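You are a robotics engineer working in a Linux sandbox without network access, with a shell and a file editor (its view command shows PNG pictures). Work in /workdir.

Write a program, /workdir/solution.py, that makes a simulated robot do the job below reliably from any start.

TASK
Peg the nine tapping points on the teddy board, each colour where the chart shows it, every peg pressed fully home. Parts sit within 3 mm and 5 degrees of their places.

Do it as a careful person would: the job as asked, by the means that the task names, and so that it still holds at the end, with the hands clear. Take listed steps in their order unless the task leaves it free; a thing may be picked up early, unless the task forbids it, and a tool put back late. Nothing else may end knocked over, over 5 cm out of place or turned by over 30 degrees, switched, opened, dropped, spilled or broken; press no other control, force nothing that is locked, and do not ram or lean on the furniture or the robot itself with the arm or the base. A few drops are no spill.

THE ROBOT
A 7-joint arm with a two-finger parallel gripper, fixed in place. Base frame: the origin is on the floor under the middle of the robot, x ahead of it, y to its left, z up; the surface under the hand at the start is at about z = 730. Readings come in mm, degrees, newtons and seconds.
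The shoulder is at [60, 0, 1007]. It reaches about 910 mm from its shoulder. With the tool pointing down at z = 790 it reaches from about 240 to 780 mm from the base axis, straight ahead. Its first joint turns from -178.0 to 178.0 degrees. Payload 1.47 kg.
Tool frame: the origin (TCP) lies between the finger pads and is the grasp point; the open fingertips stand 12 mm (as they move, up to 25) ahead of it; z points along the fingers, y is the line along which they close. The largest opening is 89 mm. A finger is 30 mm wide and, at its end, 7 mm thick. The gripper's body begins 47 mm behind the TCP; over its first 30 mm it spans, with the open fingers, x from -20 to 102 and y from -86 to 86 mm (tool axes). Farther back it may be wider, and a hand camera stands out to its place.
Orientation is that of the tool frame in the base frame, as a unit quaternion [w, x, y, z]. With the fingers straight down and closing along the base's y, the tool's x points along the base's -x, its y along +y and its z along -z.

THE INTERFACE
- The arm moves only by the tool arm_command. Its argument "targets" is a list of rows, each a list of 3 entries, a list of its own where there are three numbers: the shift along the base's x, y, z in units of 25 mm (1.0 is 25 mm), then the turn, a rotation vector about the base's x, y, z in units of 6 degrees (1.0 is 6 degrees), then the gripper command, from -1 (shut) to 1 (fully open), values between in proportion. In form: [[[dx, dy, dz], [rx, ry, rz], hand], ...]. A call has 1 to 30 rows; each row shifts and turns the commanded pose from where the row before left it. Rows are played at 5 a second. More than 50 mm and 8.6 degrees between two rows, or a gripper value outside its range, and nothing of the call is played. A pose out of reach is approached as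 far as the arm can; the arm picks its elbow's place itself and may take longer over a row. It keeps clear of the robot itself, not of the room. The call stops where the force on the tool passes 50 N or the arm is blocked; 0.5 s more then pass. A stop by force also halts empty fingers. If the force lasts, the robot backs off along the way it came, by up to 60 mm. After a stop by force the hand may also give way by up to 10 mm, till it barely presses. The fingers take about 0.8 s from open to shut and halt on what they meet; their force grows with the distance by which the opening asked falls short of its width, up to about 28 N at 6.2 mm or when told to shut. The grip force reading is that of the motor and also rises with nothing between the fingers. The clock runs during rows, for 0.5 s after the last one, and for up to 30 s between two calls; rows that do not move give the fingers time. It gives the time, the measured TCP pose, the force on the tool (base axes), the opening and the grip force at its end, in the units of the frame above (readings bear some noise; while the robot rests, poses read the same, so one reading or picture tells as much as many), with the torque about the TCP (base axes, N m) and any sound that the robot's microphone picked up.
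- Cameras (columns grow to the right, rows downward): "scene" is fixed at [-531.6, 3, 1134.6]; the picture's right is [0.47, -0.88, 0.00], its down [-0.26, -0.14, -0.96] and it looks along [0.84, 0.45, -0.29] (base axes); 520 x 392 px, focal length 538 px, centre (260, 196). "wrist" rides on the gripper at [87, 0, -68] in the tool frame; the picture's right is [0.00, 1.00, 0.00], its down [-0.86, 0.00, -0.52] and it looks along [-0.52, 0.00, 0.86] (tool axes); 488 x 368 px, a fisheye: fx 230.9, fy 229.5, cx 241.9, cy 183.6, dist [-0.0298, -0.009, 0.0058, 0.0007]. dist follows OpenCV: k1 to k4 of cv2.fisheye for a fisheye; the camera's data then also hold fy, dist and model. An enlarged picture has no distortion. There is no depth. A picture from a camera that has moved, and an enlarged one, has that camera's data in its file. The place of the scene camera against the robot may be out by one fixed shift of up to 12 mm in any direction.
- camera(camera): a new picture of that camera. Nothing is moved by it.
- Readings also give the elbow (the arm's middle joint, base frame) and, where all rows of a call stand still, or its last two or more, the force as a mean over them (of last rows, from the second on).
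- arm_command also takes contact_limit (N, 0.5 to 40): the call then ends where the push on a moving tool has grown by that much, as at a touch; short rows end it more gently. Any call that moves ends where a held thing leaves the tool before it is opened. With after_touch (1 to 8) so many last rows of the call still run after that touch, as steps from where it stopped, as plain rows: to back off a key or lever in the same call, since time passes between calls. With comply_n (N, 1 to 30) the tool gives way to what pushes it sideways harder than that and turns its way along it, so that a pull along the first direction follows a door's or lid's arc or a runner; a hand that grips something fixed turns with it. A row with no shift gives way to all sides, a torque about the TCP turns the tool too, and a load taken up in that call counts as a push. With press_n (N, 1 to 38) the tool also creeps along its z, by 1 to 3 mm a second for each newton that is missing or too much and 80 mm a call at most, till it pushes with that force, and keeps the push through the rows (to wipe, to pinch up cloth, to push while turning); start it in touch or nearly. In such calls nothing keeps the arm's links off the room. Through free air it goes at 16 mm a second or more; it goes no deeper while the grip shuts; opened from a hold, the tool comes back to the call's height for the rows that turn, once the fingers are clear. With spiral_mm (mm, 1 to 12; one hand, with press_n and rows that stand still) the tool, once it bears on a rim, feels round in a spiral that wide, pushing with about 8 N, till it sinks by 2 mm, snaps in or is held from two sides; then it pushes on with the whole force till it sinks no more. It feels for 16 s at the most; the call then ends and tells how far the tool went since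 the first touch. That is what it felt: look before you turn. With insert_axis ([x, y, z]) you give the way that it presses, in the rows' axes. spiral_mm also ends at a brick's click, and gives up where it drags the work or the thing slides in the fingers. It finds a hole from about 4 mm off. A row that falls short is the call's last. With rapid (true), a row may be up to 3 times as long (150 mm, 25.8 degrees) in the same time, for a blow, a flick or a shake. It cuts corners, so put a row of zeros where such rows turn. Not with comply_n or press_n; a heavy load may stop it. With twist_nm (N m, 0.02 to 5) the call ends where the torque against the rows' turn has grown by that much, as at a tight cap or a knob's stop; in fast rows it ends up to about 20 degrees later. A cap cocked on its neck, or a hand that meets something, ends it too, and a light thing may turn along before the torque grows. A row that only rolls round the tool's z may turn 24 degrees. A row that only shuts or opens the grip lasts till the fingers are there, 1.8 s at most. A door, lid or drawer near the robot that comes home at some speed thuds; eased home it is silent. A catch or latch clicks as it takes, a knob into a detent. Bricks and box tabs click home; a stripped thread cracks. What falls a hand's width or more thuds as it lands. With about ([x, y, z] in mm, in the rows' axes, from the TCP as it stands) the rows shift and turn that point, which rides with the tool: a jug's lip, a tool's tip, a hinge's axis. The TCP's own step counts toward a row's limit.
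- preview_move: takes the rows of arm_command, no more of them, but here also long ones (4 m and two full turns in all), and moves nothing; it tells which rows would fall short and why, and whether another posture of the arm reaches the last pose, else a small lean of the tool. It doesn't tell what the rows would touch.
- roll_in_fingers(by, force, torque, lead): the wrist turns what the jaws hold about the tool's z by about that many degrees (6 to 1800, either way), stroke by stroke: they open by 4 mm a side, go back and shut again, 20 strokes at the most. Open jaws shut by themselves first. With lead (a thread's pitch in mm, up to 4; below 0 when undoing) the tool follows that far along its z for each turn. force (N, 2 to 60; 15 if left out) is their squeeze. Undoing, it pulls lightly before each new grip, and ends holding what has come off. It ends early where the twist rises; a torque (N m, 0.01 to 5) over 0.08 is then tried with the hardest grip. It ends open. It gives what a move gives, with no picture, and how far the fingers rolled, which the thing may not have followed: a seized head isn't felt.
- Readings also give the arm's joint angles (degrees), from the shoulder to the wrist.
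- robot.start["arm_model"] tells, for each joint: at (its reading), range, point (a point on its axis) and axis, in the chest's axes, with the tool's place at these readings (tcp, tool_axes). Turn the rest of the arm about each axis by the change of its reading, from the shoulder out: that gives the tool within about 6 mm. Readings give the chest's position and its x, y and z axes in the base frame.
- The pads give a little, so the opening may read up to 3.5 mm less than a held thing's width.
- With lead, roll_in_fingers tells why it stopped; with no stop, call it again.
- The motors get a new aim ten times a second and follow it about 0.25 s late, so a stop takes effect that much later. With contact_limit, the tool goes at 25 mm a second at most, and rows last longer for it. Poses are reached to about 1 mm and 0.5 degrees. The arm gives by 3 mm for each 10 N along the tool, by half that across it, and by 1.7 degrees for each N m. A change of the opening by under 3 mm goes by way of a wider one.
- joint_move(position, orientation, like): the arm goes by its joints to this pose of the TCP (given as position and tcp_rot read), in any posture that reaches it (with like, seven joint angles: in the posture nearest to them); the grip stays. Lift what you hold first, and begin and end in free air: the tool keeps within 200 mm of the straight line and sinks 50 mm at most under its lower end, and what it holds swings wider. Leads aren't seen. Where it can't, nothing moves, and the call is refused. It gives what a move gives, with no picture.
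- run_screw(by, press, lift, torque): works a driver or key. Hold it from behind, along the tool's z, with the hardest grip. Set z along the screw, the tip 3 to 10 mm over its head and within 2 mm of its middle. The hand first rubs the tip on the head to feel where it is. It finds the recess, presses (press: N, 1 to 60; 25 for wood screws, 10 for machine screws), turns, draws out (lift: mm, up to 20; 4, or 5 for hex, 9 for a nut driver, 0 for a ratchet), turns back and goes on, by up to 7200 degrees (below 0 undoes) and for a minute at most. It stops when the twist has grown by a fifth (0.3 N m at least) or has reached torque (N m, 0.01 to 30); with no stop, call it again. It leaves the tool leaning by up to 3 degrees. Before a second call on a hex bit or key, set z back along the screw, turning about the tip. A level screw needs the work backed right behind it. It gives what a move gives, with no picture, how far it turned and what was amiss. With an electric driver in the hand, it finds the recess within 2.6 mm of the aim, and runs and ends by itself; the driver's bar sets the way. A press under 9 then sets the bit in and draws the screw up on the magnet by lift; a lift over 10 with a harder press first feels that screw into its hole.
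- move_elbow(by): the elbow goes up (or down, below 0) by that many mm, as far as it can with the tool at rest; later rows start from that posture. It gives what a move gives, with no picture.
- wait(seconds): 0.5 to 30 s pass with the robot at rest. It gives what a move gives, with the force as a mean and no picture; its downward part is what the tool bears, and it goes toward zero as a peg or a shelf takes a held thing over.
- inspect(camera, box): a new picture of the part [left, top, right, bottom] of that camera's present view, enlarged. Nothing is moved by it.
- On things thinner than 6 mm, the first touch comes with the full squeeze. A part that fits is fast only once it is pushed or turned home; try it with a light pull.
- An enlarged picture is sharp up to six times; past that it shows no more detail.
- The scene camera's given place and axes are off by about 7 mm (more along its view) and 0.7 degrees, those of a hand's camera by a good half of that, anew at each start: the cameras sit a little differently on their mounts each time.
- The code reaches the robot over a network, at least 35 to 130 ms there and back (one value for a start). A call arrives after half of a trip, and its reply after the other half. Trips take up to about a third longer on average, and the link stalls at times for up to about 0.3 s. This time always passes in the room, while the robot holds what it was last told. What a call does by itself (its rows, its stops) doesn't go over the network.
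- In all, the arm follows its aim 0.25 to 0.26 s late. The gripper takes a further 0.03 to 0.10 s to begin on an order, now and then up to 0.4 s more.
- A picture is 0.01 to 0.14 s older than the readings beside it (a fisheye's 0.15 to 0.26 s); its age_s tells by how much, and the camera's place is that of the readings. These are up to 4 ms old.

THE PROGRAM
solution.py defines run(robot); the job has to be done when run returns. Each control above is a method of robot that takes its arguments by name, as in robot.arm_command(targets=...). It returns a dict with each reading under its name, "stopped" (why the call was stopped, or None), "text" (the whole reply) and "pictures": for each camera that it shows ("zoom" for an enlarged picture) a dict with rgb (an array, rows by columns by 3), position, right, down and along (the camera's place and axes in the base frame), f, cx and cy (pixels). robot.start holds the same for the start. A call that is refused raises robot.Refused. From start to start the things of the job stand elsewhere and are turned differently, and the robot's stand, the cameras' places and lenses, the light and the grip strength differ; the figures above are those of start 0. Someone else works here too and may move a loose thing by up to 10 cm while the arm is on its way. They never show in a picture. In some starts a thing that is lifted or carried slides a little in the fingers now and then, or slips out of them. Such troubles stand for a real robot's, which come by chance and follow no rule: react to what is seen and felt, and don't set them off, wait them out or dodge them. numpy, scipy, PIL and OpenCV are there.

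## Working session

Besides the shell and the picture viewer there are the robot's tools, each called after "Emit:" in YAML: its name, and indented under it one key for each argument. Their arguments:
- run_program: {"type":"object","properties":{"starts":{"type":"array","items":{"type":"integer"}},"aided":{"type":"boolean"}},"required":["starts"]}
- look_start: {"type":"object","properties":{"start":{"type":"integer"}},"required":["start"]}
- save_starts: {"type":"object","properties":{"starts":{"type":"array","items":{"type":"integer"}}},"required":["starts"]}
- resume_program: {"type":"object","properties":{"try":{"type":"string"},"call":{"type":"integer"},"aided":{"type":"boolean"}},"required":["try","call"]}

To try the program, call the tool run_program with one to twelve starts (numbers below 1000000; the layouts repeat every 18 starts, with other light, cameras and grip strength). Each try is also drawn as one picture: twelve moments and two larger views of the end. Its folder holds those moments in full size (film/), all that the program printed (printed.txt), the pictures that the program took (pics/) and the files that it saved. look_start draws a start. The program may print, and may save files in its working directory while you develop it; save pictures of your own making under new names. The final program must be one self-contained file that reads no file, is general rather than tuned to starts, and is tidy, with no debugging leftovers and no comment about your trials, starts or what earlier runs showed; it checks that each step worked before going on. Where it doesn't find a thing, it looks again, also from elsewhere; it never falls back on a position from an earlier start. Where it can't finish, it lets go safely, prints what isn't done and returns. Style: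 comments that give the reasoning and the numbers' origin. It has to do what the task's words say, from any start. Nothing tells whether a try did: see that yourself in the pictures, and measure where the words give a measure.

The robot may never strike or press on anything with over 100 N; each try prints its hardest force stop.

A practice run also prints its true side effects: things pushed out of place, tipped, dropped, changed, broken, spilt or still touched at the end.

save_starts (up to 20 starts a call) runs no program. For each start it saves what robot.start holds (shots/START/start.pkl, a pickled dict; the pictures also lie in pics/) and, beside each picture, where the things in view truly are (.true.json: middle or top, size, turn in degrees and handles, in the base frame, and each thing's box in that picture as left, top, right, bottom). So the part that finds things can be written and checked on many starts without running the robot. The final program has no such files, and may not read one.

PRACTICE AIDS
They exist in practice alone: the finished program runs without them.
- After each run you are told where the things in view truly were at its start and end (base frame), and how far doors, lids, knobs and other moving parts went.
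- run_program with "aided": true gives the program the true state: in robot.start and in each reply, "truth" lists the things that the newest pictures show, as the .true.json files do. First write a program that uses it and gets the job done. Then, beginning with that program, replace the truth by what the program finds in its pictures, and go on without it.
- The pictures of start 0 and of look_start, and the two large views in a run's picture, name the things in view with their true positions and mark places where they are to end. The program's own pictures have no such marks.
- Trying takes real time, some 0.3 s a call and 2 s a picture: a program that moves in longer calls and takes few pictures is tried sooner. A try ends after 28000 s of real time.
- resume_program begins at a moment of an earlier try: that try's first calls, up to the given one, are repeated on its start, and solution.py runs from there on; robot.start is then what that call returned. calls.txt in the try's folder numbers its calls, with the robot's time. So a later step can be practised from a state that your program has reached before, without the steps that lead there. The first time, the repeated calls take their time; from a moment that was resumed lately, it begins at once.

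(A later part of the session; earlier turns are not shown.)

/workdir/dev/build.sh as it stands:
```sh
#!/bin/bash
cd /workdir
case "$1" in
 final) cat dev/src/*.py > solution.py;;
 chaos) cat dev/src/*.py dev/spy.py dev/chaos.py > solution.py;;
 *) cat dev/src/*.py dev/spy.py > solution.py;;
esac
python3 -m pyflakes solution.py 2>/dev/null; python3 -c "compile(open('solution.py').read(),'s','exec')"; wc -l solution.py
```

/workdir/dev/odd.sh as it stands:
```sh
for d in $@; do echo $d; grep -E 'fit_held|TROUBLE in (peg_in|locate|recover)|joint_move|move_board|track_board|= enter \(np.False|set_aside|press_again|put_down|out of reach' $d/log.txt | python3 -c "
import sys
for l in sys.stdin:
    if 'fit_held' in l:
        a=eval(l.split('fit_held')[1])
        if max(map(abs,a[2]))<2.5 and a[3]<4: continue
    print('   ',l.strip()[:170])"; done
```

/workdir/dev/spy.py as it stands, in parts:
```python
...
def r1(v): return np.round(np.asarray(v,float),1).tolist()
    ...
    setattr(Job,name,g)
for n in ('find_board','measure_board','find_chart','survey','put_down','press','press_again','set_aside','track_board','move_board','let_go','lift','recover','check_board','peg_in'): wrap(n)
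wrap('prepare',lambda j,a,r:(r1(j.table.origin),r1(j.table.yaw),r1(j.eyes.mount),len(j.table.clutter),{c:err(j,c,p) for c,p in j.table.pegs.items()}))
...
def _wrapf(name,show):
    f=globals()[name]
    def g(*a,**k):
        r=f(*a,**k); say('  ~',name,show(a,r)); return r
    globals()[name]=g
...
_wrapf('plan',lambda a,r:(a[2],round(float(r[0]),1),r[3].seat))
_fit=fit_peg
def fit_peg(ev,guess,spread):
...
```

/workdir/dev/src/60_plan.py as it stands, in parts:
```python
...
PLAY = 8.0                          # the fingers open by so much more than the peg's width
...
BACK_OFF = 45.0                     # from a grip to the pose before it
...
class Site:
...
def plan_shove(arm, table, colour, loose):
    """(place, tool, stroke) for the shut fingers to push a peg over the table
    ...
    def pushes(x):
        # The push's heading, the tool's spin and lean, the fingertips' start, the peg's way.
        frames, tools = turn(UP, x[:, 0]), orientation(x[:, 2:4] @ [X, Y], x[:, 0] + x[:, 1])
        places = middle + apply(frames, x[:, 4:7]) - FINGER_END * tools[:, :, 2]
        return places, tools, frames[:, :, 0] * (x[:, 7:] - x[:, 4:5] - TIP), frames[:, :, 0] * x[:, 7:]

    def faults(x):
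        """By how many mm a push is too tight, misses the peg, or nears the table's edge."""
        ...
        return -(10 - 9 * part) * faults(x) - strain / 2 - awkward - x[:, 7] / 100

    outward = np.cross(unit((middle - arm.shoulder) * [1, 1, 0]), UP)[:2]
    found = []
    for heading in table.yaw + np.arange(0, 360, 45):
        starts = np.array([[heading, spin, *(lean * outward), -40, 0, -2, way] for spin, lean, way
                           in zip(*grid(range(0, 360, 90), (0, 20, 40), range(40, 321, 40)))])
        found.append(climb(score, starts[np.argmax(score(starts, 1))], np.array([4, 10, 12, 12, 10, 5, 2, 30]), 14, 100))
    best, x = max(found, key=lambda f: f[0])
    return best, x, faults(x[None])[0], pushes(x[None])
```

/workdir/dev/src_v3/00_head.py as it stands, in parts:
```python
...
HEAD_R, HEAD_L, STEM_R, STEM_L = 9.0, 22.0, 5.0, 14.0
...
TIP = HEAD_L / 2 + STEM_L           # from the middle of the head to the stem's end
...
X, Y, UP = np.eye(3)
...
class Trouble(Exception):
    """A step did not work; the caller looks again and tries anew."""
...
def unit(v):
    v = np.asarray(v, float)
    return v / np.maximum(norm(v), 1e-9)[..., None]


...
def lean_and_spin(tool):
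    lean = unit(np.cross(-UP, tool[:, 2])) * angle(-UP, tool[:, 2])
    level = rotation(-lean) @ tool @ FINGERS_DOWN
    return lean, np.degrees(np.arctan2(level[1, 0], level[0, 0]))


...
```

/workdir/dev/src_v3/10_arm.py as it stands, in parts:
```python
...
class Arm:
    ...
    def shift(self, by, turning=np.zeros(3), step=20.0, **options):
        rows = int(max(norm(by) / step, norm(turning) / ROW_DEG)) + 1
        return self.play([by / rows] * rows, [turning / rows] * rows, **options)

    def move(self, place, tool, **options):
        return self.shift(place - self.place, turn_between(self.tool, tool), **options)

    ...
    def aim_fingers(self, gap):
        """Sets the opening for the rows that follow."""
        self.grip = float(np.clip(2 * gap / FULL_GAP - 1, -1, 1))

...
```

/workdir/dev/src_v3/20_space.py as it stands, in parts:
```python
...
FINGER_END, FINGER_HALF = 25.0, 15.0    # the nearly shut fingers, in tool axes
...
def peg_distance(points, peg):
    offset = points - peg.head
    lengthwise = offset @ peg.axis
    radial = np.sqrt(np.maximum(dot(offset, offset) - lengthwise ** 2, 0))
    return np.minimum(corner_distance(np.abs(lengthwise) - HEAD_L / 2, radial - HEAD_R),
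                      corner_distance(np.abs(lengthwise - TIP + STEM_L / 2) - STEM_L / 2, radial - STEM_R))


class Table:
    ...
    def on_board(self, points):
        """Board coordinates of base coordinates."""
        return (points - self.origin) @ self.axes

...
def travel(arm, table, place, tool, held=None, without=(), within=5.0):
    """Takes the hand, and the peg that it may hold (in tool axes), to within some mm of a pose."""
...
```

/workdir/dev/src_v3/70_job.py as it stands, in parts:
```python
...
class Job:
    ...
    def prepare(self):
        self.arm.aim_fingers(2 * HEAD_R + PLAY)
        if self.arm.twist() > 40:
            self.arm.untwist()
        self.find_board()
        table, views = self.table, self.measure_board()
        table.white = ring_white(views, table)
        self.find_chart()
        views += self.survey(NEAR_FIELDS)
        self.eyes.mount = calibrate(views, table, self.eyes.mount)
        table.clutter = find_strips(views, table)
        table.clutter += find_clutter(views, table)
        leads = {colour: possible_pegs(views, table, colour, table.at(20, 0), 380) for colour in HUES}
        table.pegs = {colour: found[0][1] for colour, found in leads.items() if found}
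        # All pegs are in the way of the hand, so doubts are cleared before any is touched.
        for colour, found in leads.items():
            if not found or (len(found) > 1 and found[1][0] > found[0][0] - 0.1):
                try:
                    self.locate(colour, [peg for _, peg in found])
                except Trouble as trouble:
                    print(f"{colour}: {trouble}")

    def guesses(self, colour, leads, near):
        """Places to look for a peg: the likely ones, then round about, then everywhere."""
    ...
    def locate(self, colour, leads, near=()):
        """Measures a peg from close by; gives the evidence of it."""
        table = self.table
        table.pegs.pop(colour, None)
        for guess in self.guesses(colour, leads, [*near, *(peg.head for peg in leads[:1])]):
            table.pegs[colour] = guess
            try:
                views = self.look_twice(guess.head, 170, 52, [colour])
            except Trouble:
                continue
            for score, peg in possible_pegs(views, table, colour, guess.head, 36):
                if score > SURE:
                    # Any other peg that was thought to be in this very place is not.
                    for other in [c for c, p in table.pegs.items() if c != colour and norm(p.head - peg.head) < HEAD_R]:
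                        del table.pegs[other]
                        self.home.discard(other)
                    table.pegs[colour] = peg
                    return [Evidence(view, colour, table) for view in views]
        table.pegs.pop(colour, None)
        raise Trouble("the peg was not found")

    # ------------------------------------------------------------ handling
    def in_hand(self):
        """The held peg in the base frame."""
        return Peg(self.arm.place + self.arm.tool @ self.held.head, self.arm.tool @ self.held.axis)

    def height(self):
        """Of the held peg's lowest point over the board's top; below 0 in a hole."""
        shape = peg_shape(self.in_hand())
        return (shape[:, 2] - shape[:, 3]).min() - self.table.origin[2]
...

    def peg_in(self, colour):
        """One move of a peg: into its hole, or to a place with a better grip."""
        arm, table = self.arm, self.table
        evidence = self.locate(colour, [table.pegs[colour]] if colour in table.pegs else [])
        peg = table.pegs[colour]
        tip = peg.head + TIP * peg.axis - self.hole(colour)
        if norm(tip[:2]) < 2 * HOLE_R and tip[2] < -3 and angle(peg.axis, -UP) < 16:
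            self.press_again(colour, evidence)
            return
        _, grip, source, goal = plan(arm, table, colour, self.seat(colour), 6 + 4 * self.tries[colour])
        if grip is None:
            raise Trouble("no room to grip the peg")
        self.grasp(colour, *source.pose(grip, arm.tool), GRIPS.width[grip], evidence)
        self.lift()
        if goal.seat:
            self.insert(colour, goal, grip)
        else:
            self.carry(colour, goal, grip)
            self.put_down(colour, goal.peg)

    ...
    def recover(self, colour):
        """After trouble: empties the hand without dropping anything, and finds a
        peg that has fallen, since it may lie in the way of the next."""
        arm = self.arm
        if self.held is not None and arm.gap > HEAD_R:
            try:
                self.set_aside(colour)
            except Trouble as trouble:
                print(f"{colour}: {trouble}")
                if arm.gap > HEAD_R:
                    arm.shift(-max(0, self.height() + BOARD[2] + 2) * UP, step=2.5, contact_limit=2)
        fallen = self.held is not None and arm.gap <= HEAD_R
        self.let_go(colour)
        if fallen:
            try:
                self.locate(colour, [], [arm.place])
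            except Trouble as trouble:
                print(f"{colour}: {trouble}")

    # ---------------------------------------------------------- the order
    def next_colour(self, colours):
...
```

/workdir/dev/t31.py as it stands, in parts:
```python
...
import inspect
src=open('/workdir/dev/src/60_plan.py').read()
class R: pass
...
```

```bash
cd /workdir && python3 - <<'EOF'
p='dev/src/60_plan.py'; s=open(p).read()
s=s.replace('''    best, x = max(found, key=lambda f: f[0])
    return best, x, faults(x[None])[0], pushes(x[None])
''','''    x = max(found, key=lambda f: f[0])[1][None]
    if peg.head[2] > table.origin[2] or faults(x)[0] > 1:       # from higher up it would fall
        raise Trouble("no room to grip the peg or to push it")
    return [part[0] for part in pushes(x)[:3]]
''')
open(p,'w').write(s)
p='dev/src/70_job.py'; s=open(p).read()
s=s.replace('''                try:
                    self.locate(colour, [peg for _, peg in found])
                except Trouble as trouble:
                    print(f"{colour}: {trouble}")
''','''                self.note_place(colour, [peg for _, peg in found])
''')
s=s.replace('''        raise Trouble("the peg was not found")

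''','''        raise Trouble("the peg was not found")

    def note_place(self, colour, leads, near=()):
        """Locates a peg so that the hand keeps clear of it; its turn comes later."""
        try:
            self.locate(colour, leads, near)
        except Trouble as trouble:
            print(f"{colour}: {trouble}")

''')
s=s.replace('''            try:
                self.locate(colour, [], [arm.place])
            except Trouble as trouble:
                print(f"{colour}: {trouble}")
''','''            self.note_place(colour, [], [arm.place])
''')
s=s.replace('''    def peg_in(self, colour):
        """One move of a peg: into its hole, or to a place with a better grip."""''','''    def shove(self, colour):
        """Pushes a peg into the open, and looks where it and those near its way have gone."""
        arm, table = self.arm, self.table
        loose = {c: peg for c, peg in table.pegs.items() if c not in self.home}
        place, tool, stroke = plan_shove(arm, table, colour, loose)
        arm.aim_fingers(0)
        travel(arm, table, place + BACK_OFF * UP, tool)
        if not (arm.move(place, tool, step=3, contact_limit=3) and arm.shift(stroke, step=4, contact_limit=4)):
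            arm.missed.append((place, tool))
        way = np.linspace(place, arm.place, 20) + FINGER_END * tool[:, 2]
        arm.shift(5 * unit(place + 5 * UP - arm.place))
        arm.shift(BACK_OFF * UP)
        arm.aim_fingers(2 * HEAD_R + PLAY)
        for other, peg in loose.items():
            if other == colour or peg_distance(way, peg).min() < 2 * TIP:
                self.note_place(other, [], [way[-1], peg.head])

    def peg_in(self, colour):
        """One move of a peg: into its hole, or to a place with a better grip."""''')
s=s.replace('''            raise Trouble("no room to grip the peg")
''','''            self.shove(colour)
            return
''')
open(p,'w').write(s)
p='dev/spy.py'; s=open(p).read()
s=s.replace("'recover','check_board'","'recover','shove','check_board'")
s=s.replace("_fit=fit_peg","_wrapf('plan_shove',lambda a,r:(a[2],r1(a[1].on_board(r[0]+25*r[1][:,2])),r1(lean_and_spin(r[1])[0]),r1(r[2]@a[1].axes)))\n_fit=fit_peg")
open(p,'w').write(s)
EOF
sed -i 's/|set_aside|/|shove|set_aside|/' dev/odd.sh; dev/build.sh chaos
```

```text
1775 solution.py
```

Emit:
run_program:
  starts: [20,26,33,19]
  aided: true

```text
start 20: the program ran to its end; ended at 1603 s after 977 calls; force stops 0; side effects: peg red on the floor; picture: runs/015_start20/film.png
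truly, at the start (base frame, mm): teddy board middle [400.0, 460.0, 743.0], turned 0.0 degrees; red peg middle [450.0, 279.0, 748.0], turned 16.0 degrees; orange peg middle [344.0, 642.0, 748.0], turned 73.0 degrees; yellow peg middle [541.0, 323.0, 748.0], turned 167.0 degrees; green peg middle [178.0, 534.0, 748.0], turned 9.0 degrees; blue peg middle [261.0, 435.0, 748.0], turned 63.0 degrees; purple peg middle [597.0, 635.0, 748.0], turned 33.0 degrees; pink peg middle [536.0, 430.0, 748.0], turned -74.0 degrees; white peg middle [195.0, 645.0, 748.0], turned -82.0 degrees; black peg middle [189.0, 605.0, 748.0], turned 20.0 degrees; peg strip middle [572.0, 480.0, 740.0], turned 0.0 degrees; peg strip middle [228.0, 480.0, 740.0], turned 0.0 degrees; flashcards middle [715.0, 395.0, 738.0], turned 6.0 degrees
truly, at the end (base frame, mm): teddy board middle [400.0, 460.0, 743.0], turned 0.0 degrees; orange peg middle [400.0, 572.0, 761.0], turned 63.0 degrees; yellow peg middle [375.0, 543.0, 761.0], turned -144.0 degrees; green peg middle [457.0, 522.0, 761.0], turned 125.0 degrees; blue peg middle [363.0, 499.0, 761.0], turned 63.0 degrees; purple peg middle [400.0, 485.0, 761.0], turned -5.0 degrees; pink peg middle [400.0, 449.0, 761.0], turned 153.0 degrees; white peg middle [367.0, 420.0, 761.0], turned -87.0 degrees; black peg middle [447.0, 386.0, 761.0], turned -5.0 degrees; peg strip middle [227.0, 480.0, 740.0], turned -1.0 degrees; points chart middle [412.0, 791.0, 863.0], turned 2.0 degrees; peg strip middle [574.0, 480.0, 740.0], turned 1.0 degrees
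truly, parts that move: mailer left inner wall turns from 90 (shut) to 0 (open) degrees: 0 at the start, 0 to 0 on the way, 0 at the end; mailer left outer wall turns from 90 (shut) to 0 (open) degrees: 0 at the start, 0 to 0 on the way, 0 at the end; mailer left wall top turns from 90 (shut) to 0 (open) degrees: 0 at the start, 0 to 0 on the way, 0 at the end; mailer left front ear turns from 90 (shut) to 0 (open) degrees: -0 at the start, -0 to -0 on the way, -0 at the end; mailer left back ear turns from 90 (shut) to 0 (open) degrees: 0 at the start, 0 to 0 on the way, 0 at the end; mailer front wall turns from 90 (shut) to 0 (open) degrees: 0 at the start, 0 to 0 on the way, 0 at the end
red: the peg slipped out
green: the peg slipped out
black: the peg slipped out
green: the peg slipped out
red: the peg slipped out
red: the peg was not found
red: the peg was not found
red: the peg was not found
red: the peg was not found
red: the peg was not found
red: the peg was not found
red: the peg was not found
not done: red
t=1603 calls=977 cpu=126 tries 811511313

start 26: the program ran to its end; ended at 1185 s after 707 calls; force stops 0; side effects: none; picture: runs/015_start26/film.png
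truly, at the start (base frame, mm): teddy board middle [300.0, 510.0, 743.0], turned 0.0 degrees; red peg middle [544.0, 589.0, 748.0], turned 164.0 degrees; orange peg middle [125.0, 328.0, 748.0], turned 8.0 degrees; yellow peg middle [529.0, 637.0, 748.0], turned -134.0 degrees; green peg middle [216.0, 689.0, 748.0], turned -122.0 degrees; blue peg middle [163.0, 562.0, 748.0], turned -58.0 degrees; purple peg middle [444.0, 644.0, 753.0], turned 166.0 degrees; pink peg middle [542.0, 513.0, 748.0], turned 87.0 degrees; white peg middle [144.0, 669.0, 748.0], turned -92.0 degrees; black peg middle [89.0, 546.0, 748.0], turned 54.0 degrees; peg strip middle [128.0, 530.0, 740.0], turned 0.0 degrees
truly, at the end (base frame, mm): teddy board middle [300.0, 510.0, 743.0], turned 0.0 degrees; red peg middle [213.0, 460.0, 761.0], turned 149.0 degrees; orange peg middle [300.0, 622.0, 761.0], turned 21.0 degrees; yellow peg middle [275.0, 593.0, 761.0], turned -147.0 degrees; green peg middle [357.0, 572.0, 761.0], turned -143.0 degrees; blue peg middle [263.0, 549.0, 761.0], turned -57.0 degrees; purple peg middle [300.0, 535.0, 761.0], turned -151.0 degrees; pink peg middle [300.0, 499.0, 761.0], turned 78.0 degrees; white peg middle [267.0, 470.0, 761.0], turned -75.0 degrees; black peg middle [347.0, 436.0, 761.0], turned 62.0 degrees; peg strip middle [472.0, 530.0, 740.0], turned 0.0 degrees; peg strip middle [128.0, 530.0, 740.0], turned 0.0 degrees; flashcards middle [615.0, 445.0, 738.0], turned 6.0 degrees; pocket pad middle [620.0, 550.0, 739.0], turned 180.0 degrees; balm tin middle [625.0, 635.0, 739.0], turned 0.0 degrees; points chart middle [298.0, 839.0, 863.0], turned -7.0 degrees
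truly, parts that move: mailer left inner wall turns from 90 (shut) to 0 (open) degrees: 0 at the start, 0 to 0 on the way, 0 at the end; mailer left wall top turns from 90 (shut) to 0 (open) degrees: 0 at the start, 0 to 0 on the way, 0 at the end; mailer left front ear turns from 90 (shut) to 0 (open) degrees: -0 at the start, -0 to -0 on the way, -0 at the end; mailer left outer wall turns from 90 (shut) to 0 (open) degrees: 0 at the start, 0 to 0 on the way, 0 at the end; mailer front wall turns from 90 (shut) to 0 (open) degrees: 0 at the start, 0 to 0 on the way, 0 at the end; mailer left back ear turns from 90 (shut) to 0 (open) degrees: 0 at the start, 0 to 0 on the way, 0 at the end
orange: the peg slipped out
purple: the peg slipped out
white: the peg slipped out
black: the peg slipped out
no view of the field at (-330, -100): the arm fell short of its pose
black: the peg was not found
purple: the peg slipped out
all nine pegs are home
t=1185 calls=707 cpu=97 tries 141114144

start 33: the program ran to its end; ended at 1630 s after 959 calls; force stops 0; side effects: peg red on the floor; picture: runs/015_start33/film.png
truly, at the start (base frame, mm): teddy board middle [337.0, 489.0, 743.0], turned 0.0 degrees; red peg middle [472.0, 413.0, 748.0], turned 95.0 degrees; orange peg middle [382.0, 666.0, 748.0], turned 94.0 degrees; yellow peg middle [589.0, 477.0, 748.0], turned 109.0 degrees; green peg middle [180.0, 376.0, 748.0], turned 100.0 degrees; blue peg middle [126.0, 636.0, 748.0], turned 152.0 degrees; purple peg middle [584.0, 522.0, 748.0], turned 137.0 degrees; pink peg middle [476.0, 539.0, 748.0], turned 177.0 degrees; white peg middle [227.0, 678.0, 748.0], turned -103.0 degrees; black peg middle [443.0, 680.0, 748.0], turned -27.0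 degrees
truly, at the end (base frame, mm): teddy board middle [337.0, 489.0, 743.0], turned 0.0 degrees; red peg middle [438.0, -109.0, 9.0], turned -169.0 degrees; orange peg middle [338.0, 601.0, 761.0], turned 102.0 degrees; yellow peg middle [313.0, 572.0, 761.0], turned -30.0 degrees; green peg middle [395.0, 551.0, 761.0], turned 154.0 degrees; blue peg middle [300.0, 528.0, 761.0], turned 156.0 degrees; purple peg middle [337.0, 514.0, 761.0], turned 142.0 degrees; pink peg middle [337.0, 478.0, 761.0], turned -102.0 degrees; white peg middle [304.0, 449.0, 761.0], turned -118.0 degrees; black peg middle [384.0, 415.0, 761.0], turned -68.0 degrees; peg strip middle [178.0, 530.0, 740.0], turned 0.0 degrees; peg strip middle [523.0, 530.0, 740.0], turned 0.0 degrees; flashcards middle [665.0, 445.0, 738.0], turned 6.0 degrees
truly, parts that move: mailer left inner wall turns from 90 (shut) to 0 (open) degrees: 0 at the start, 0 to 0 on the way, 0 at the end; mailer left wall top turns from 90 (shut) to 0 (open) degrees: 0 at the start, 0 to 0 on the way, 0 at the end; mailer left front ear turns from 90 (shut) to 0 (open) degrees: -0 at the start, -0 to -0 on the way, -0 at the end; mailer left outer wall turns from 90 (shut) to 0 (open) degrees: 0 at the start, 0 to 0 on the way, 0 at the end; mailer front wall turns from 90 (shut) to 0 (open) degrees: 0 at the start, 0 to 0 on the way, 0 at the end
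yellow: the peg slipped out
green: the peg slipped out
white: the peg slipped out
red: the peg slipped out
no view of the field at (-330, -100): the arm fell short of its pose
red: the peg was not found
pink: the peg slipped out
no view of the field at (-330, -100): the arm fell short of its pose
red: the peg was not found
red: the peg was not found
red: the peg was not found
red: the peg was not found
red: the peg was not found
not done: red
t=1630 calls=959 cpu=155 tries 815311631

start 19: the program ran to its end; ended at 1069 s after 633 calls; force stops 0; side effects: none; picture: runs/015_start19/film.png
truly, at the start (base frame, mm): teddy board middle [710.0, 100.0, 743.0], turned -90.0 degrees; red peg middle [632.0, -157.0, 748.0], turned -97.0 degrees; orange peg middle [548.0, 286.0, 748.0], turned 36.0 degrees; yellow peg middle [702.0, -44.0, 753.0], turned -172.0 degrees; green peg middle [578.0, 245.0, 748.0], turned 112.0 degrees; blue peg middle [654.0, 237.0, 748.0], turned -15.0 degrees; purple peg middle [597.0, -47.0, 748.0], turned 72.0 degrees; pink peg middle [546.0, -55.0, 748.0], turned -129.0 degrees; white peg middle [649.0, 325.0, 748.0], turned -138.0 degrees; black peg middle [860.0, 242.0, 748.0], turned -95.0 degrees
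truly, at the end (base frame, mm): teddy board middle [710.0, 100.0, 743.0], turned -90.0 degrees; red peg middle [660.0, 187.0, 761.0], turned -87.0 degrees; orange peg middle [822.0, 100.0, 761.0], turned -172.0 degrees; yellow peg middle [793.0, 125.0, 761.0], turned 105.0 degrees; green peg middle [772.0, 43.0, 761.0], turned 159.0 degrees; blue peg middle [749.0, 137.0, 761.0], turned -26.0 degrees; purple peg middle [735.0, 100.0, 761.0], turned 164.0 degrees; pink peg middle [699.0, 100.0, 761.0], turned -65.0 degrees; white peg middle [670.0, 133.0, 761.0], turned 144.0 degrees; black peg middle [636.0, 53.0, 761.0], turned -159.0 degrees; peg strip middle [730.0, -72.0, 740.0], turned -90.0 degrees; peg strip middle [730.0, 272.0, 740.0], turned -90.0 degrees; points chart middle [1003.0, 90.0, 863.0], turned -86.0 degrees; flashcards middle [645.0, -215.0, 738.0], turned -84.0 degrees; balm tin middle [835.0, -225.0, 739.0], turned -90.0 degrees
truly, parts that move: mailer left inner wall turns from 90 (shut) to 0 (open) degrees: 0 at the start, 0 to 0 on the way, 0 at the end; mailer left wall top turns from 90 (shut) to 0 (open) degrees: 0 at the start, 0 to 0 on the way, 0 at the end; mailer left front ear turns from 90 (shut) to 0 (open) degrees: -0 at the start, -0 to -0 on the way, -0 at the end
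orange: the peg slipped out
purple: the peg slipped out
pink: the peg slipped out
white: the peg slipped out
orange: the peg slipped out
all nine pegs are home
t=1069 calls=633 cpu=74 tries 141214441
```

```bash
cd /workdir && bash dev/odd.sh runs/015* | cut -c1-150 | head -90; for s in 20 33; do echo == $s; grep -n -E 'CHAOS|^= grasp|^= locate|shove' runs/015_start$s/log.txt | grep -B3 -A3 -E "red" | cut -c1-170 | head -30; done
```

```text
runs/015_start19
    TROUBLE in peg_in the peg slipped out
    #217 t386 7 [206.5, 24.7, -1.8]  -> [742.6, -31.5, 830.3] F [-0.1, -0.6, -0.4] gap 17.5  out of reach, approached as far as the arm can: row 4 (ro
    TROUBLE in peg_in the peg slipped out
    TROUBLE in peg_in the peg slipped out
    TROUBLE in peg_in the peg slipped out
    TROUBLE in peg_in the peg slipped out
    press_again green cpu 49
    put_down purple cpu 55
    press_again purple cpu 57
    put_down pink cpu 61
    press_again pink cpu 63
    put_down white cpu 67
    press_again white cpu 69
    put_down orange cpu 72
runs/015_start20
    #60 joint_move [47.2, 10.8, 2.3, 105.1, -0.3, 64.2, -40.5]
    TROUBLE in peg_in the peg slipped out
    TROUBLE in peg_in the peg slipped out
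    #185 joint_move [47.4, 11.5, 2.3, 104.6, -0.2, 63.9, -40.3]
    shove pink cpu 40
    ~ plan_shove ('pink', [125.5, 9.2, -21.7], [1.4, 8.9, -0.0], [5.9, -158.7, 0.0])
    TROUBLE in peg_in the peg slipped out
    TROUBLE in peg_in the peg slipped out
    press_again black cpu 71
    TROUBLE in peg_in the peg slipped out
    #482 joint_move [47.7, 10.6, 2.4, 105.4, -0.6, 63.9, -39.6]
    TROUBLE in locate the peg was not found
    ~ fit_held ([-5.7, 0.0, 21.7], 59.8, [-0.2, -0.5, 2.6], 7.4)
    put_down pink cpu 82
    put_down green cpu 88
    #603 joint_move [47.7, 10.8, 2.1, 105.5, -0.4, 63.7, -39.9]
    press_again green cpu 90
    #675 joint_move [47.4, 10.9, 2.5, 105.2, -0.8, 63.9, -40.0]
    TROUBLE in locate the peg was not found
    TROUBLE in peg_in the peg was not found
    #752 joint_move [47.4, 10.6, 2.1, 105.2, -0.3, 64.0, -40.9]
    TROUBLE in locate the peg was not found
    TROUBLE in peg_in the peg was not found
    #790 joint_move [47.9, 10.5, 2.2, 105.7, -0.7, 63.5, -39.3]
    TROUBLE in locate the peg was not found
    TROUBLE in peg_in the peg was not found
    #811 joint_move [48.2, 11.2, 1.8, 104.9, -0.9, 64.0, -39.5]
    TROUBLE in locate the peg was not found
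    TROUBLE in peg_in the peg was not found
    #896 joint_move [47.7, 10.7, 2.3, 105.2, -0.6, 64.1, -39.5]
    #915 joint_move [48.8, 11.2, 1.0, 105.0, -0.2, 63.9, -40.5]
    TROUBLE in locate the peg was not found
    TROUBLE in peg_in the peg was not found
    #971 joint_move [47.7, 10.8, 1.9, 105.2, 0.0, 64.1, -40.5]
    TROUBLE in locate the peg was not found
    TROUBLE in peg_in the peg was not found
runs/015_start26
    TROUBLE in peg_in the peg slipped out
    TROUBLE in peg_in the peg slipped out
    track_board  cpu 37
    TROUBLE in peg_in the peg slipped out
    TROUBLE in peg_in the peg slipped out
    #299 joint_move [62.7, 8.3, -0.9, 108.1, 0.4, 63.8, -27.9]
    #306 t516 13 [-54.4, -138.6, -38.1]  -> [-88.7, 329.3, 946.6] F [0.5, 0.3, 0.2] gap 24.8  out of reach, approached as far as the arm can: row 10 (
    #308 joint_move [62.7, 8.5, -0.6, 108.3, 0.2, 63.3, -28.1]
    #309 t527 12 [-395.8, -147.7, -15.0]  -> [-28.7, 331.2, 942.9] F [-0.1, 0.3, -0.1] gap 24.8  out of reach, approached as far as the arm can: row 9
    #311 joint_move [62.2, 8.6, -0.2, 108.0, 0.2, 63.7, -28.5]
    #330 t565 11 [-64.5, -71.2, -57.0]  -> [-9.2, 314.8, 786.8] F [-0.4, 0.1, 0.3] gap 24.8  out of reach, approached as far as the arm can: row 9 (ro
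    TROUBLE in locate the peg was not found
    #345 joint_move [61.8, 8.3, 0.3, 108.1, -0.1, 63.7, -27.8]
    TROUBLE in peg_in the peg slipped out
    ~ fit_held ([4.3, 6.2, 20.5], 90.2, [-3.5, -0.5, 3.4], 0.1)
    put_down orange cpu 70
    ~ fit_held ([3.1, -7.2, 20.1], 93.9, [-4.2, 0.3, 3.9], 0.2)
    put_down white cpu 75
    press_again orange cpu 78
    ~ fit_held ([-8.3, -0.0, 20.6], 51.6, [-7.8, -0.5, 6.0], 5.8)
    ~ fit_held ([-16.1, -0.5, 26.6], 45.8, [2.6, 0.1, -1.2], 0.9)
    put_down purple cpu 82
    press_again white cpu 86
    ~ fit_held ([-5.7, 7.4, 20.1], -85.9, [-2.7, -1.5, 0.7], 0.4)
    put_down black cpu 95
    press_again black cpu 96
runs/015_start33
    #1 joint_move [19.5, -14.0, 0.4, 122.6, 0.0, 71.4, -160.0]
    shove red cpu 29
    ~ plan_shove ('red', [146.2, -26.2, -19.6], [3.9, -10.2, 0.0], [-14.0, 72.1, 0.0])
    #122 t232 15 [-113.3, 110.5, -2.8]  -> [466.6, 575.5, 831.3] F [0.1, -0.6, 0.7] gap 18.0  out of reach, approached as far as the arm can: row 13 (
    TROUBLE in peg_in the peg slipped out
    #130 joint_move [55.5, 7.6, 1.6, 109.1, -0.1, 63.4, -32.9]
    TROUBLE in peg_in the peg slipped out
    TROUBLE in peg_in the peg slipped out
    press_again green cpu 53
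    press_again white cpu 55
== 20
58:= locate ('yellow', [140.8, -136.8, -2.1], 'err [-0.6, 0.6, -0.2] tilt 0.1/0')
65:= locate ('green', [-222.6, 74.0, -1.4], 'err [-0.8, 0.5, 0.5] tilt 0.3/0')
75:= locate ('red', [49.9, -181.1, -1.7], 'err [-0.5, 0.3, 0.2] tilt 0.0/0')
87:= grasp ('red', [0.4, -0.0, 17.2], -0.2, 'lean 0', [-16.7, 33.5, 53.2, 124.2, -41.8, 42.1, 6.0])
96:CHAOS lane
149:= locate ('red', [126.9, -26.0, -17.6], 'err [0.4, 0.4, 0.3] tilt 90.0/90')
158:= locate ('orange', [-56.9, 182.0, -3.7], 'err [-1.1, 0.5, -1.8] tilt 0.0/0')
168:= grasp ('orange', [-0.5, 0.0, 19.7], 7.4, 'lean 7', [45.1, 69.1, 49.1, 57.1, -55.9, 71.6, -86.0])
206:= locate ('yellow', [140.4, -136.5, -2.5], 'err [-1.0, 0.8, -0.6] tilt 0.6/0')
--
333:= locate ('pink', [125.0, -66.1, -17.6], 'err [-0.5, 0.3, 0.3] tilt 90.0/90')
335:shove pink cpu 40
336:  ~ plan_shove ('pink', [125.5, 9.2, -21.7], [1.4, 8.9, -0.0], [5.9, -158.7, 0.0])
355:= locate ('red', [153.2, -125.2, -18.1], 'err [0.2, 0.0, -0.2] tilt 90.0/90')
368:= locate ('pink', [133.5, -179.4, -17.4], 'err [-0.8, 0.3, 0.5] tilt 90.2/90')
379:= locate ('white', [-205.1, 184.4, -1.8], 'err [-0.3, -0.0, 0.1] tilt 0.2/0')
390:= grasp ('white', [0.0, 0.0, 17.3], 0.4, 'lean 0', [95.4, 53.6, -26.0, 74.1, 24.8, 57.9, 31.2])
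--
671:= grasp ('black', [-9.0, 0.0, 22.1], 30.2, 'lean 60', [6.8, 44.2, 19.4, 101.7, 49.8, 65.7, -137.7])
706:= locate ('black', [46.8, -73.7, 17.2], 'err [-0.6, 0.7, 0.1] tilt 0.2/0')
718:= grasp ('black', [-0.1, 0.0, 17.5], -0.6, 'lean 0', [50.5, 27.9, -5.9, 110.3, 4.2, 41.6, -47.8])
739:= locate ('red', [152.8, -124.9, -18.4], 'err [-0.3, 0.3, -0.5] tilt 90.0/90')
752:= grasp ('red', [-8.2, -0.0, 22.1], 30.1, 'lean 60', [1.1, 39.7, 21.3, 115.4, 97.0, 38.7, -152.1])
759:CHAOS way 12 20
842:= locate ('pink', [133.5, -179.3, -18.2], 'err [-0.7, 0.3, -0.3] tilt 90.2/90')
855:= grasp ('pink', [-5.7, 0.0, 21.7], 59.8, 'lean 30', [-16.4, 36.5, 39.9, 131.3, -13.3, -1.3, -36.3])
== 33
59:= locate ('yellow', [251.8, -10.5, -2.5], 'err [0.9, -0.6, -0.4] tilt 0.0/0')
66:= locate ('blue', [-212.4, 146.9, -2.4], 'err [0.3, -0.3, -0.2] tilt 0.1/0')
87:= locate ('red', [146.5, 6.5, -18.8], 'err [0.5, -1.2, -0.7] tilt 90.0/90')
89:shove red cpu 29
90:  ~ plan_shove ('red', [146.2, -26.2, -19.6], [3.9, -10.2, 0.0], [-14.0, 72.1, 0.0])
108:= locate ('pink', [130.9, 86.4, -18.5], 'err [0.9, -1.0, -0.4] tilt 90.0/90')
121:= locate ('red', [149.9, 55.2, -18.7], 'err [0.7, -0.8, -0.6] tilt 90.0/90')
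130:= locate ('orange', [44.4, 177.7, -2.2], 'err [1.2, -0.6, -0.0] tilt 0.0/0')
143:= grasp ('orange', [0.4, -0.0, 20.3], 14.7, 'lean 15', [45.4, 66.3, 30.7, 55.3, -19.1, 54.5, 133.4])
182:= locate ('yellow', [251.7, -10.5, -2.6], 'err [0.8, -0.5, -0.5] tilt 0.1/0')
--
637:= locate ('pink', [146.2, 87.0, -17.9], 'err [0.4, -0.3, 0.2] tilt 90.0/90')
639:shove pink cpu 59
640:  ~ plan_shove ('pink', [142.7, 119.0, -19.9], [6.3, -10.2, 0.0], [-9.7, -76.7, 0.0])
658:= locate ('red', [153.3, -0.5, -18.8], 'err [0.9, -1.2, -0.7] tilt 90.0/90')
671:= locate ('yellow', [150.0, 144.4, -19.3], 'err [0.2, -0.8, -1.2] tilt 90.1/90')
684:= locate ('pink', [140.9, 23.2, -18.5], 'err [0.8, -0.3, -0.4] tilt 90.0/90')
697:= locate ('red', [153.3, -0.5, -19.3], 'err [0.9, -1.2, -1.2] tilt 89.9/90')
699:shove red cpu 77
700:  ~ plan_shove ('red', [145.7, 58.7, -20.4], [-7.2, -14.8, 0.0], [-2.8, -137.1, 0.0])
719:= locate ('pink', [120.6, -79.0, -18.8], 'err [1.3, -1.4, -0.7] tilt 90.0/90')
732:= locate ('red', [157.9, -99.9, -18.8], 'err [0.9, -0.7, -0.6] tilt 90.0/90')
743:= locate ('red', [157.8, -99.9, -18.5], 'err [0.9, -0.8, -0.3] tilt 89.9/90')
756:= grasp ('red', [-10.1, -0.0, 21.8], 29.8, 'lean 60', [36.9, 43.7, -16.8, 106.7, 88.3, 69.4, -145.2])
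763:CHAOS way 4 20
843:= locate ('yellow', [151.0, 144.0, -18.9], 'err [1.2, -1.2, -0.8] tilt 90.0/90')
845:shove yellow cpu 99
```

```bash
cd /workdir && sed -n 326,372p runs/015_start20/log.txt | cut -c1-190; echo; sed -n 745,775p runs/015_start20/log.txt | cut -c1-190; echo ==33; sed -n 80,125p runs/015_start33/log.txt | cut -c1-190; sed -n 750,768p runs/015_start33/log.txt | cut -c1-190
```

```text
peg_in pink cpu 36
locate pink cpu 36
   #208 t336 8 [263.9, -1.0, -31.5]  -> [473.5, 347.3, 828.4] F [0.61, 0.55, -0.17] gap 25.0  
   #209 inspect 
   #210 t339 11 [27.3, 72.2, 20.6]  -> [497.9, 419.4, 848.4] F [0.09, 0.08, 0.18] gap 25.0  
   #211 inspect 
  ~ possible_pegs ('pink', [(0.29, [125.0, -66.1, -17.6], 89)])
= locate ('pink', [125.0, -66.1, -17.6], 'err [-0.5, 0.3, 0.3] tilt 90.0/90')
  ~ plan ('pink', inf, True)
shove pink cpu 40
  ~ plan_shove ('pink', [125.5, 9.2, -21.7], [1.4, 8.9, -0.0], [5.9, -158.7, 0.0])
   #212 t354 9 [31.1, 49.5, -43.5]  -> [528.6, 468.5, 804.6] F [0.17, 0.17, 0.07] gap 0.0  
   #213 t358 16 [0.4, 0.4, -44.7] {'contact_limit': 3} -> [529.1, 469.0, 759.3] F [0.7, -0.3, 0.0] gap 0.0  
   #214 t365 30 [4.4, -119.1, 0.0] {'contact_limit': 4} -> [531.9, 349.2, 760.1] F [0.3, -0.6, 0.2] gap 0.0  
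   #215 t368 11 [1.5, -39.7, 0.0] {'contact_limit': 4} -> [532.3, 308.4, 759.0] F [1.0, 0.0, 0.3] gap 0.0  
   #216 t368 2 [-0.1, 5.0, 0.2]  -> [532.3, 313.2, 758.6] F [0.2, 0.1, -0.5] gap 0.0  
   #217 t370 4 [0.0, 0.0, 45.0]  -> [532.2, 313.8, 803.7] F [1.2, 0.1, 0.6] gap 0.0  
locate red cpu 49
survey  cpu 49
   #218 t372 6 [-3.8, 25.2, 173.4]  -> [528.0, 338.1, 978.0] F [-0.25, -0.36, 0.6] gap 26.0  
   #219 inspect 
   #220 t375 12 [-6.5, -199.8, -81.9]  -> [522.2, 140.8, 897.4] F [-0.24, -0.31, 0.25] gap 26.0  
   #221 inspect 
  ~ possible_pegs ('red', [(0.44, [152.8, -125.1, -18.1], 90)])
   #222 t377 5 [11.1, 82.2, -106.3]  -> [530.3, 222.8, 789.3] F [0.79, 0.07, -0.67] gap 26.0  
   #223 inspect 
   #224 t379 8 [-4.0, 98.0, 43.8]  -> [530.6, 320.4, 834.6] F [0.13, 0.15, 0.22] gap 26.0  
   #225 inspect 
  ~ possible_pegs ('red', [(0.48, [153.2, -125.2, -18.1], 89)])
= locate ('red', [153.2, -125.2, -18.1], 'err [0.2, 0.0, -0.2] tilt 90.0/90')
locate pink cpu 49
survey  cpu 49
   #226 t381 6 [-9.1, 19.5, 142.3]  -> [520.5, 338.1, 975.0] F [-0.1, -0.35, 0.4] gap 26.0  
   #227 inspect 
   #228 t384 13 [-19.5, -151.1, -33.4]  -> [501.8, 189.4, 942.7] F [-0.19, -0.26, 0.03] gap 26.0  
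   #229 inspect 
  ~ possible_pegs ('pink', [(0.28, [133.7, -179.6, -17.0], 90)])
   #230 t386 6 [-32.2, 8.8, -133.4]  -> [469.2, 197.7, 810.6] F [0.39, 0.25, -0.18] gap 26.0  
   #231 inspect 
   #232 t389 11 [30.3, 71.7, 21.5]  -> [500.0, 269.1, 831.3] F [0.51, 0.17, -0.37] gap 26.0  
   #233 inspect 
  ~ possible_pegs ('pink', [(0.32, [133.5, -179.4, -17.4], 90)])
= locate ('pink', [133.5, -179.4, -17.4], 'err [-0.8, 0.3, 0.5] tilt 90.2/90')
  ~ plan ('blue', 2.2, True)
  ~ plan ('purple', 4.1, True)
  ~ plan ('white', 0.1, True)
peg_in white cpu 52

  ~ fit red 1 0.51 [-0.0, -0.1, -0.2] 0.2
   #441 t718 3 [-0.9, -0.1, -22.2]  -> [548.9, 320.9, 781.2] F [0.3, 0.1, -0.8] gap 25.9  
   #442 t721 9 [0.7, 0.2, -23.8] {'contact_limit': 4} -> [550.8, 321.1, 757.8] F [0.1, -0.9, -0.1] gap 25.9  
   #443 t722 2 [-0.7, -0.0, -0.3]  -> [549.7, 321.8, 757.8] F [0.8, -0.1, -0.8] gap 25.9  
   #444 t723 2 [-0.0, -0.4, -0.3]  -> [549.6, 320.5, 756.6] F [0.5, 0.3, 0.1] gap 25.9  
   #445 t724 2 [0.0, 0.3, 0.5]  -> [549.5, 320.7, 756.7] F [-0.6, 0.6, 0.0] gap 25.9  
   #446 t725 3 [0.0, 0.0, 0.0]  -> [549.5, 320.6, 756.7] F [0.12, 0.12, 0.07] gap 17.7  
= grasp ('red', [-8.2, -0.0, 22.1], 30.1, 'lean 60', [1.1, 39.7, 21.3, 115.4, 97.0, 38.7, -152.1])
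lift  cpu 72
   #447 t727 6 [0.0, 0.0, 14.0] {'contact_limit': 10} -> [550.0, 320.9, 771.3] F [1.0, 0.3, 0.4] gap 17.7  
   #448 t728 4 [0.0, 0.0, 44.7]  -> [549.8, 321.2, 815.3] F [-0.2, 0.4, 0.4] gap 17.7  
insert red cpu 72
hover red cpu 72
   #449 t734 25 [-232.3, 107.5, 13.6]  -> [318.0, 429.1, 829.1] F [0.05, 0.22, 0.27] gap 0.0  heard: thud, thud, thud
CHAOS way 12 20
TROUBLE in hover the peg slipped out
TROUBLE in insert the peg slipped out
TROUBLE in peg_in the peg slipped out
recover red cpu 72
let_go red cpu 72
   #450 t735 3 [0.0, 0.0, 0.0]  -> [318.0, 429.0, 829.1] F [-0.19, 0.05, -0.04] gap 25.0  
locate red cpu 72
survey  cpu 72
   #451 t737 6 [-6.9, 30.9, 147.8]  -> [310.9, 459.3, 976.1] F [-0.11, -0.03, 0.67] gap 25.0  
   #452 inspect 
   #453 t740 13 [-20.3, -152.3, -34.5]  -> [290.7, 308.0, 942.6] F [-0.05, 0.11, -0.11] gap 25.0  
   #454 inspect 
  ~ possible_pegs ('red', [(0.07, [-176.5, -77.2, 4.2], 142)])
   #455 t744 11 [-101.3, 63.9, -89.2]  -> [188.7, 371.2, 853.6] F [0.0, 0.28, -0.25] gap 25.0  
   #456 inspect 
   #457 t746 8 [31.8, -85.7, -14.1]  -> [222.0, 285.9, 839.1] F [0.26, -0.08, -0.03] gap 25.0  
==33
   #51 inspect 
  ~ possible_pegs ('red', [(0.39, [146.5, 6.4, -18.3], 89)])
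   #52 t100 7 [-4.4, 132.7, -128.5]  -> [436.3, 430.3, 820.0] F [0.38, 0.32, 0.04] gap 26.1  
   #53 inspect 
   #54 t104 13 [14.5, 52.0, 11.2]  -> [451.5, 482.0, 829.6] F [-0.25, -0.07, 0.36] gap 26.1  
   #55 inspect 
  ~ possible_pegs ('red', [(0.45, [146.5, 6.5, -18.8], 90)])
= locate ('red', [146.5, 6.5, -18.8], 'err [0.5, -1.2, -0.7] tilt 90.0/90')
  ~ plan ('red', inf, True)
shove red cpu 29
  ~ plan_shove ('red', [146.2, -26.2, -19.6], [3.9, -10.2, 0.0], [-14.0, 72.1, 0.0])
   #56 t117 8 [28.2, -22.5, -22.6]  -> [479.2, 459.4, 805.6] F [0.1, 0.32, -0.22] gap 0.2  
   #57 t121 16 [0.5, 0.1, -43.6] {'contact_limit': 3} -> [479.4, 460.6, 762.0] F [-0.3, -0.1, -0.8] gap 0.2  
   #58 t125 20 [-13.8, 72.2, 0.0] {'contact_limit': 4} -> [465.2, 532.1, 762.4] F [-0.6, -0.6, 0.9] gap 0.2  
   #59 t126 2 [1.0, -4.9, 0.3]  -> [466.6, 528.2, 762.4] F [-0.1, 0.0, -0.3] gap 0.2  
   #60 t128 4 [0.0, 0.0, 45.0]  -> [466.8, 527.0, 808.1] F [0.1, -0.2, -0.6] gap 0.2  
locate pink cpu 36
survey  cpu 36
   #61 t130 10 [-4.1, -164.0, 88.3]  -> [462.7, 363.4, 895.6] F [-0.44, -0.32, 0.34] gap 26.2  
   #62 inspect 
   #63 t133 11 [-112.5, 147.2, 46.6]  -> [351.3, 510.2, 943.5] F [0.03, -0.09, 0.06] gap 26.2  
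   #64 inspect 
  ~ possible_pegs ('pink', [(0.2, [131.4, 86.0, -17.9], 90)])
   #65 t136 6 [84.7, 51.8, -112.0]  -> [434.8, 560.1, 832.3] F [0.07, -0.05, 0.07] gap 26.2  
   #66 inspect 
   #67 t139 15 [3.0, -2.6, -0.8]  -> [437.0, 559.1, 828.8] F [0.21, 0.09, 0.06] gap 26.2  
   #68 inspect 
  ~ possible_pegs ('pink', [(0.27, [130.9, 86.4, -18.5], 90)])
= locate ('pink', [130.9, 86.4, -18.5], 'err [0.9, -1.0, -0.4] tilt 90.0/90')
locate red cpu 37
survey  cpu 37
   #69 t142 6 [2.0, -126.6, 125.1]  -> [442.6, 436.5, 953.8] F [0.08, -0.5, 0.49] gap 26.2  
   #70 inspect 
   #71 t146 17 [-92.4, 74.1, -11.6]  -> [345.9, 507.7, 943.4] F [0.08, 0.04, 0.34] gap 26.2  
   #72 inspect 
  ~ possible_pegs ('red', [(0.36, [150.0, 55.1, -18.3], 89)])
   #73 t148 6 [108.5, 23.4, -112.3]  -> [455.9, 530.1, 827.3] F [0.47, 0.08, -0.06] gap 26.2  
   #74 inspect 
   #75 t152 15 [0.4, -3.5, 3.8]  -> [455.0, 527.2, 833.4] F [-0.17, 0.18, 0.07] gap 26.2  
   #76 inspect 
  ~ possible_pegs ('red', [(0.37, [149.9, 55.2, -18.7], 89)])
= locate ('red', [149.9, 55.2, -18.7], 'err [0.7, -0.8, -0.6] tilt 90.0/90')
  ~ plan ('orange', 1.1, True)
peg_in orange cpu 38
locate orange cpu 38
   #77 t154 6 [-104.2, 122.3, 13.7]  -> [347.7, 649.1, 849.0] F [0.11, 0.51, 0.04] gap 26.2  
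   #425 t748 2 [-0.9, 0.1, -19.5]  -> [498.6, 372.9, 781.0] F [0.3, 0.5, -1.0] gap 26.0  
   #426 t750 9 [0.5, 0.3, -23.6] {'contact_limit': 4} -> [499.4, 373.9, 757.1] F [0.2, -0.1, -0.2] gap 26.0  
   #427 t751 2 [-0.2, -0.4, 0.2]  -> [499.8, 372.3, 757.3] F [0.5, 0.1, -0.9] gap 26.0  
   #428 t752 2 [-0.4, 0.5, 0.0]  -> [499.3, 374.0, 757.1] F [1.1, 0.6, 0.3] gap 26.0  
   #429 t753 2 [-0.1, -0.5, 0.2]  -> [499.0, 373.8, 758.3] F [0.5, 0.5, 0.1] gap 26.0  
   #430 t755 3 [0.0, 0.0, 0.0]  -> [499.0, 373.8, 758.2] F [0.0, -0.03, -0.01] gap 17.6  
= grasp ('red', [-10.1, -0.0, 21.8], 29.8, 'lean 60', [36.9, 43.7, -16.8, 106.7, 88.3, 69.4, -145.2])
lift  cpu 90
   #431 t757 6 [0.0, 0.0, 14.0] {'contact_limit': 10} -> [500.0, 373.7, 770.6] F [-0.2, -0.2, -0.1] gap 17.6  
   #432 t758 4 [0.0, 0.0, 47.2]  -> [498.3, 373.9, 818.7] F [-0.1, 0.5, -0.1] gap 17.6  
insert red cpu 90
hover red cpu 90
   #433 t764 25 [-252.2, 82.5, 9.3]  -> [247.4, 453.5, 828.9] F [-0.16, -0.11, 0.25] gap 0.1  heard: thud, thud
CHAOS way 4 20
TROUBLE in hover the peg slipped out
TROUBLE in insert the peg slipped out
TROUBLE in peg_in the peg slipped out
recover red cpu 90
let_go red cpu 90
```

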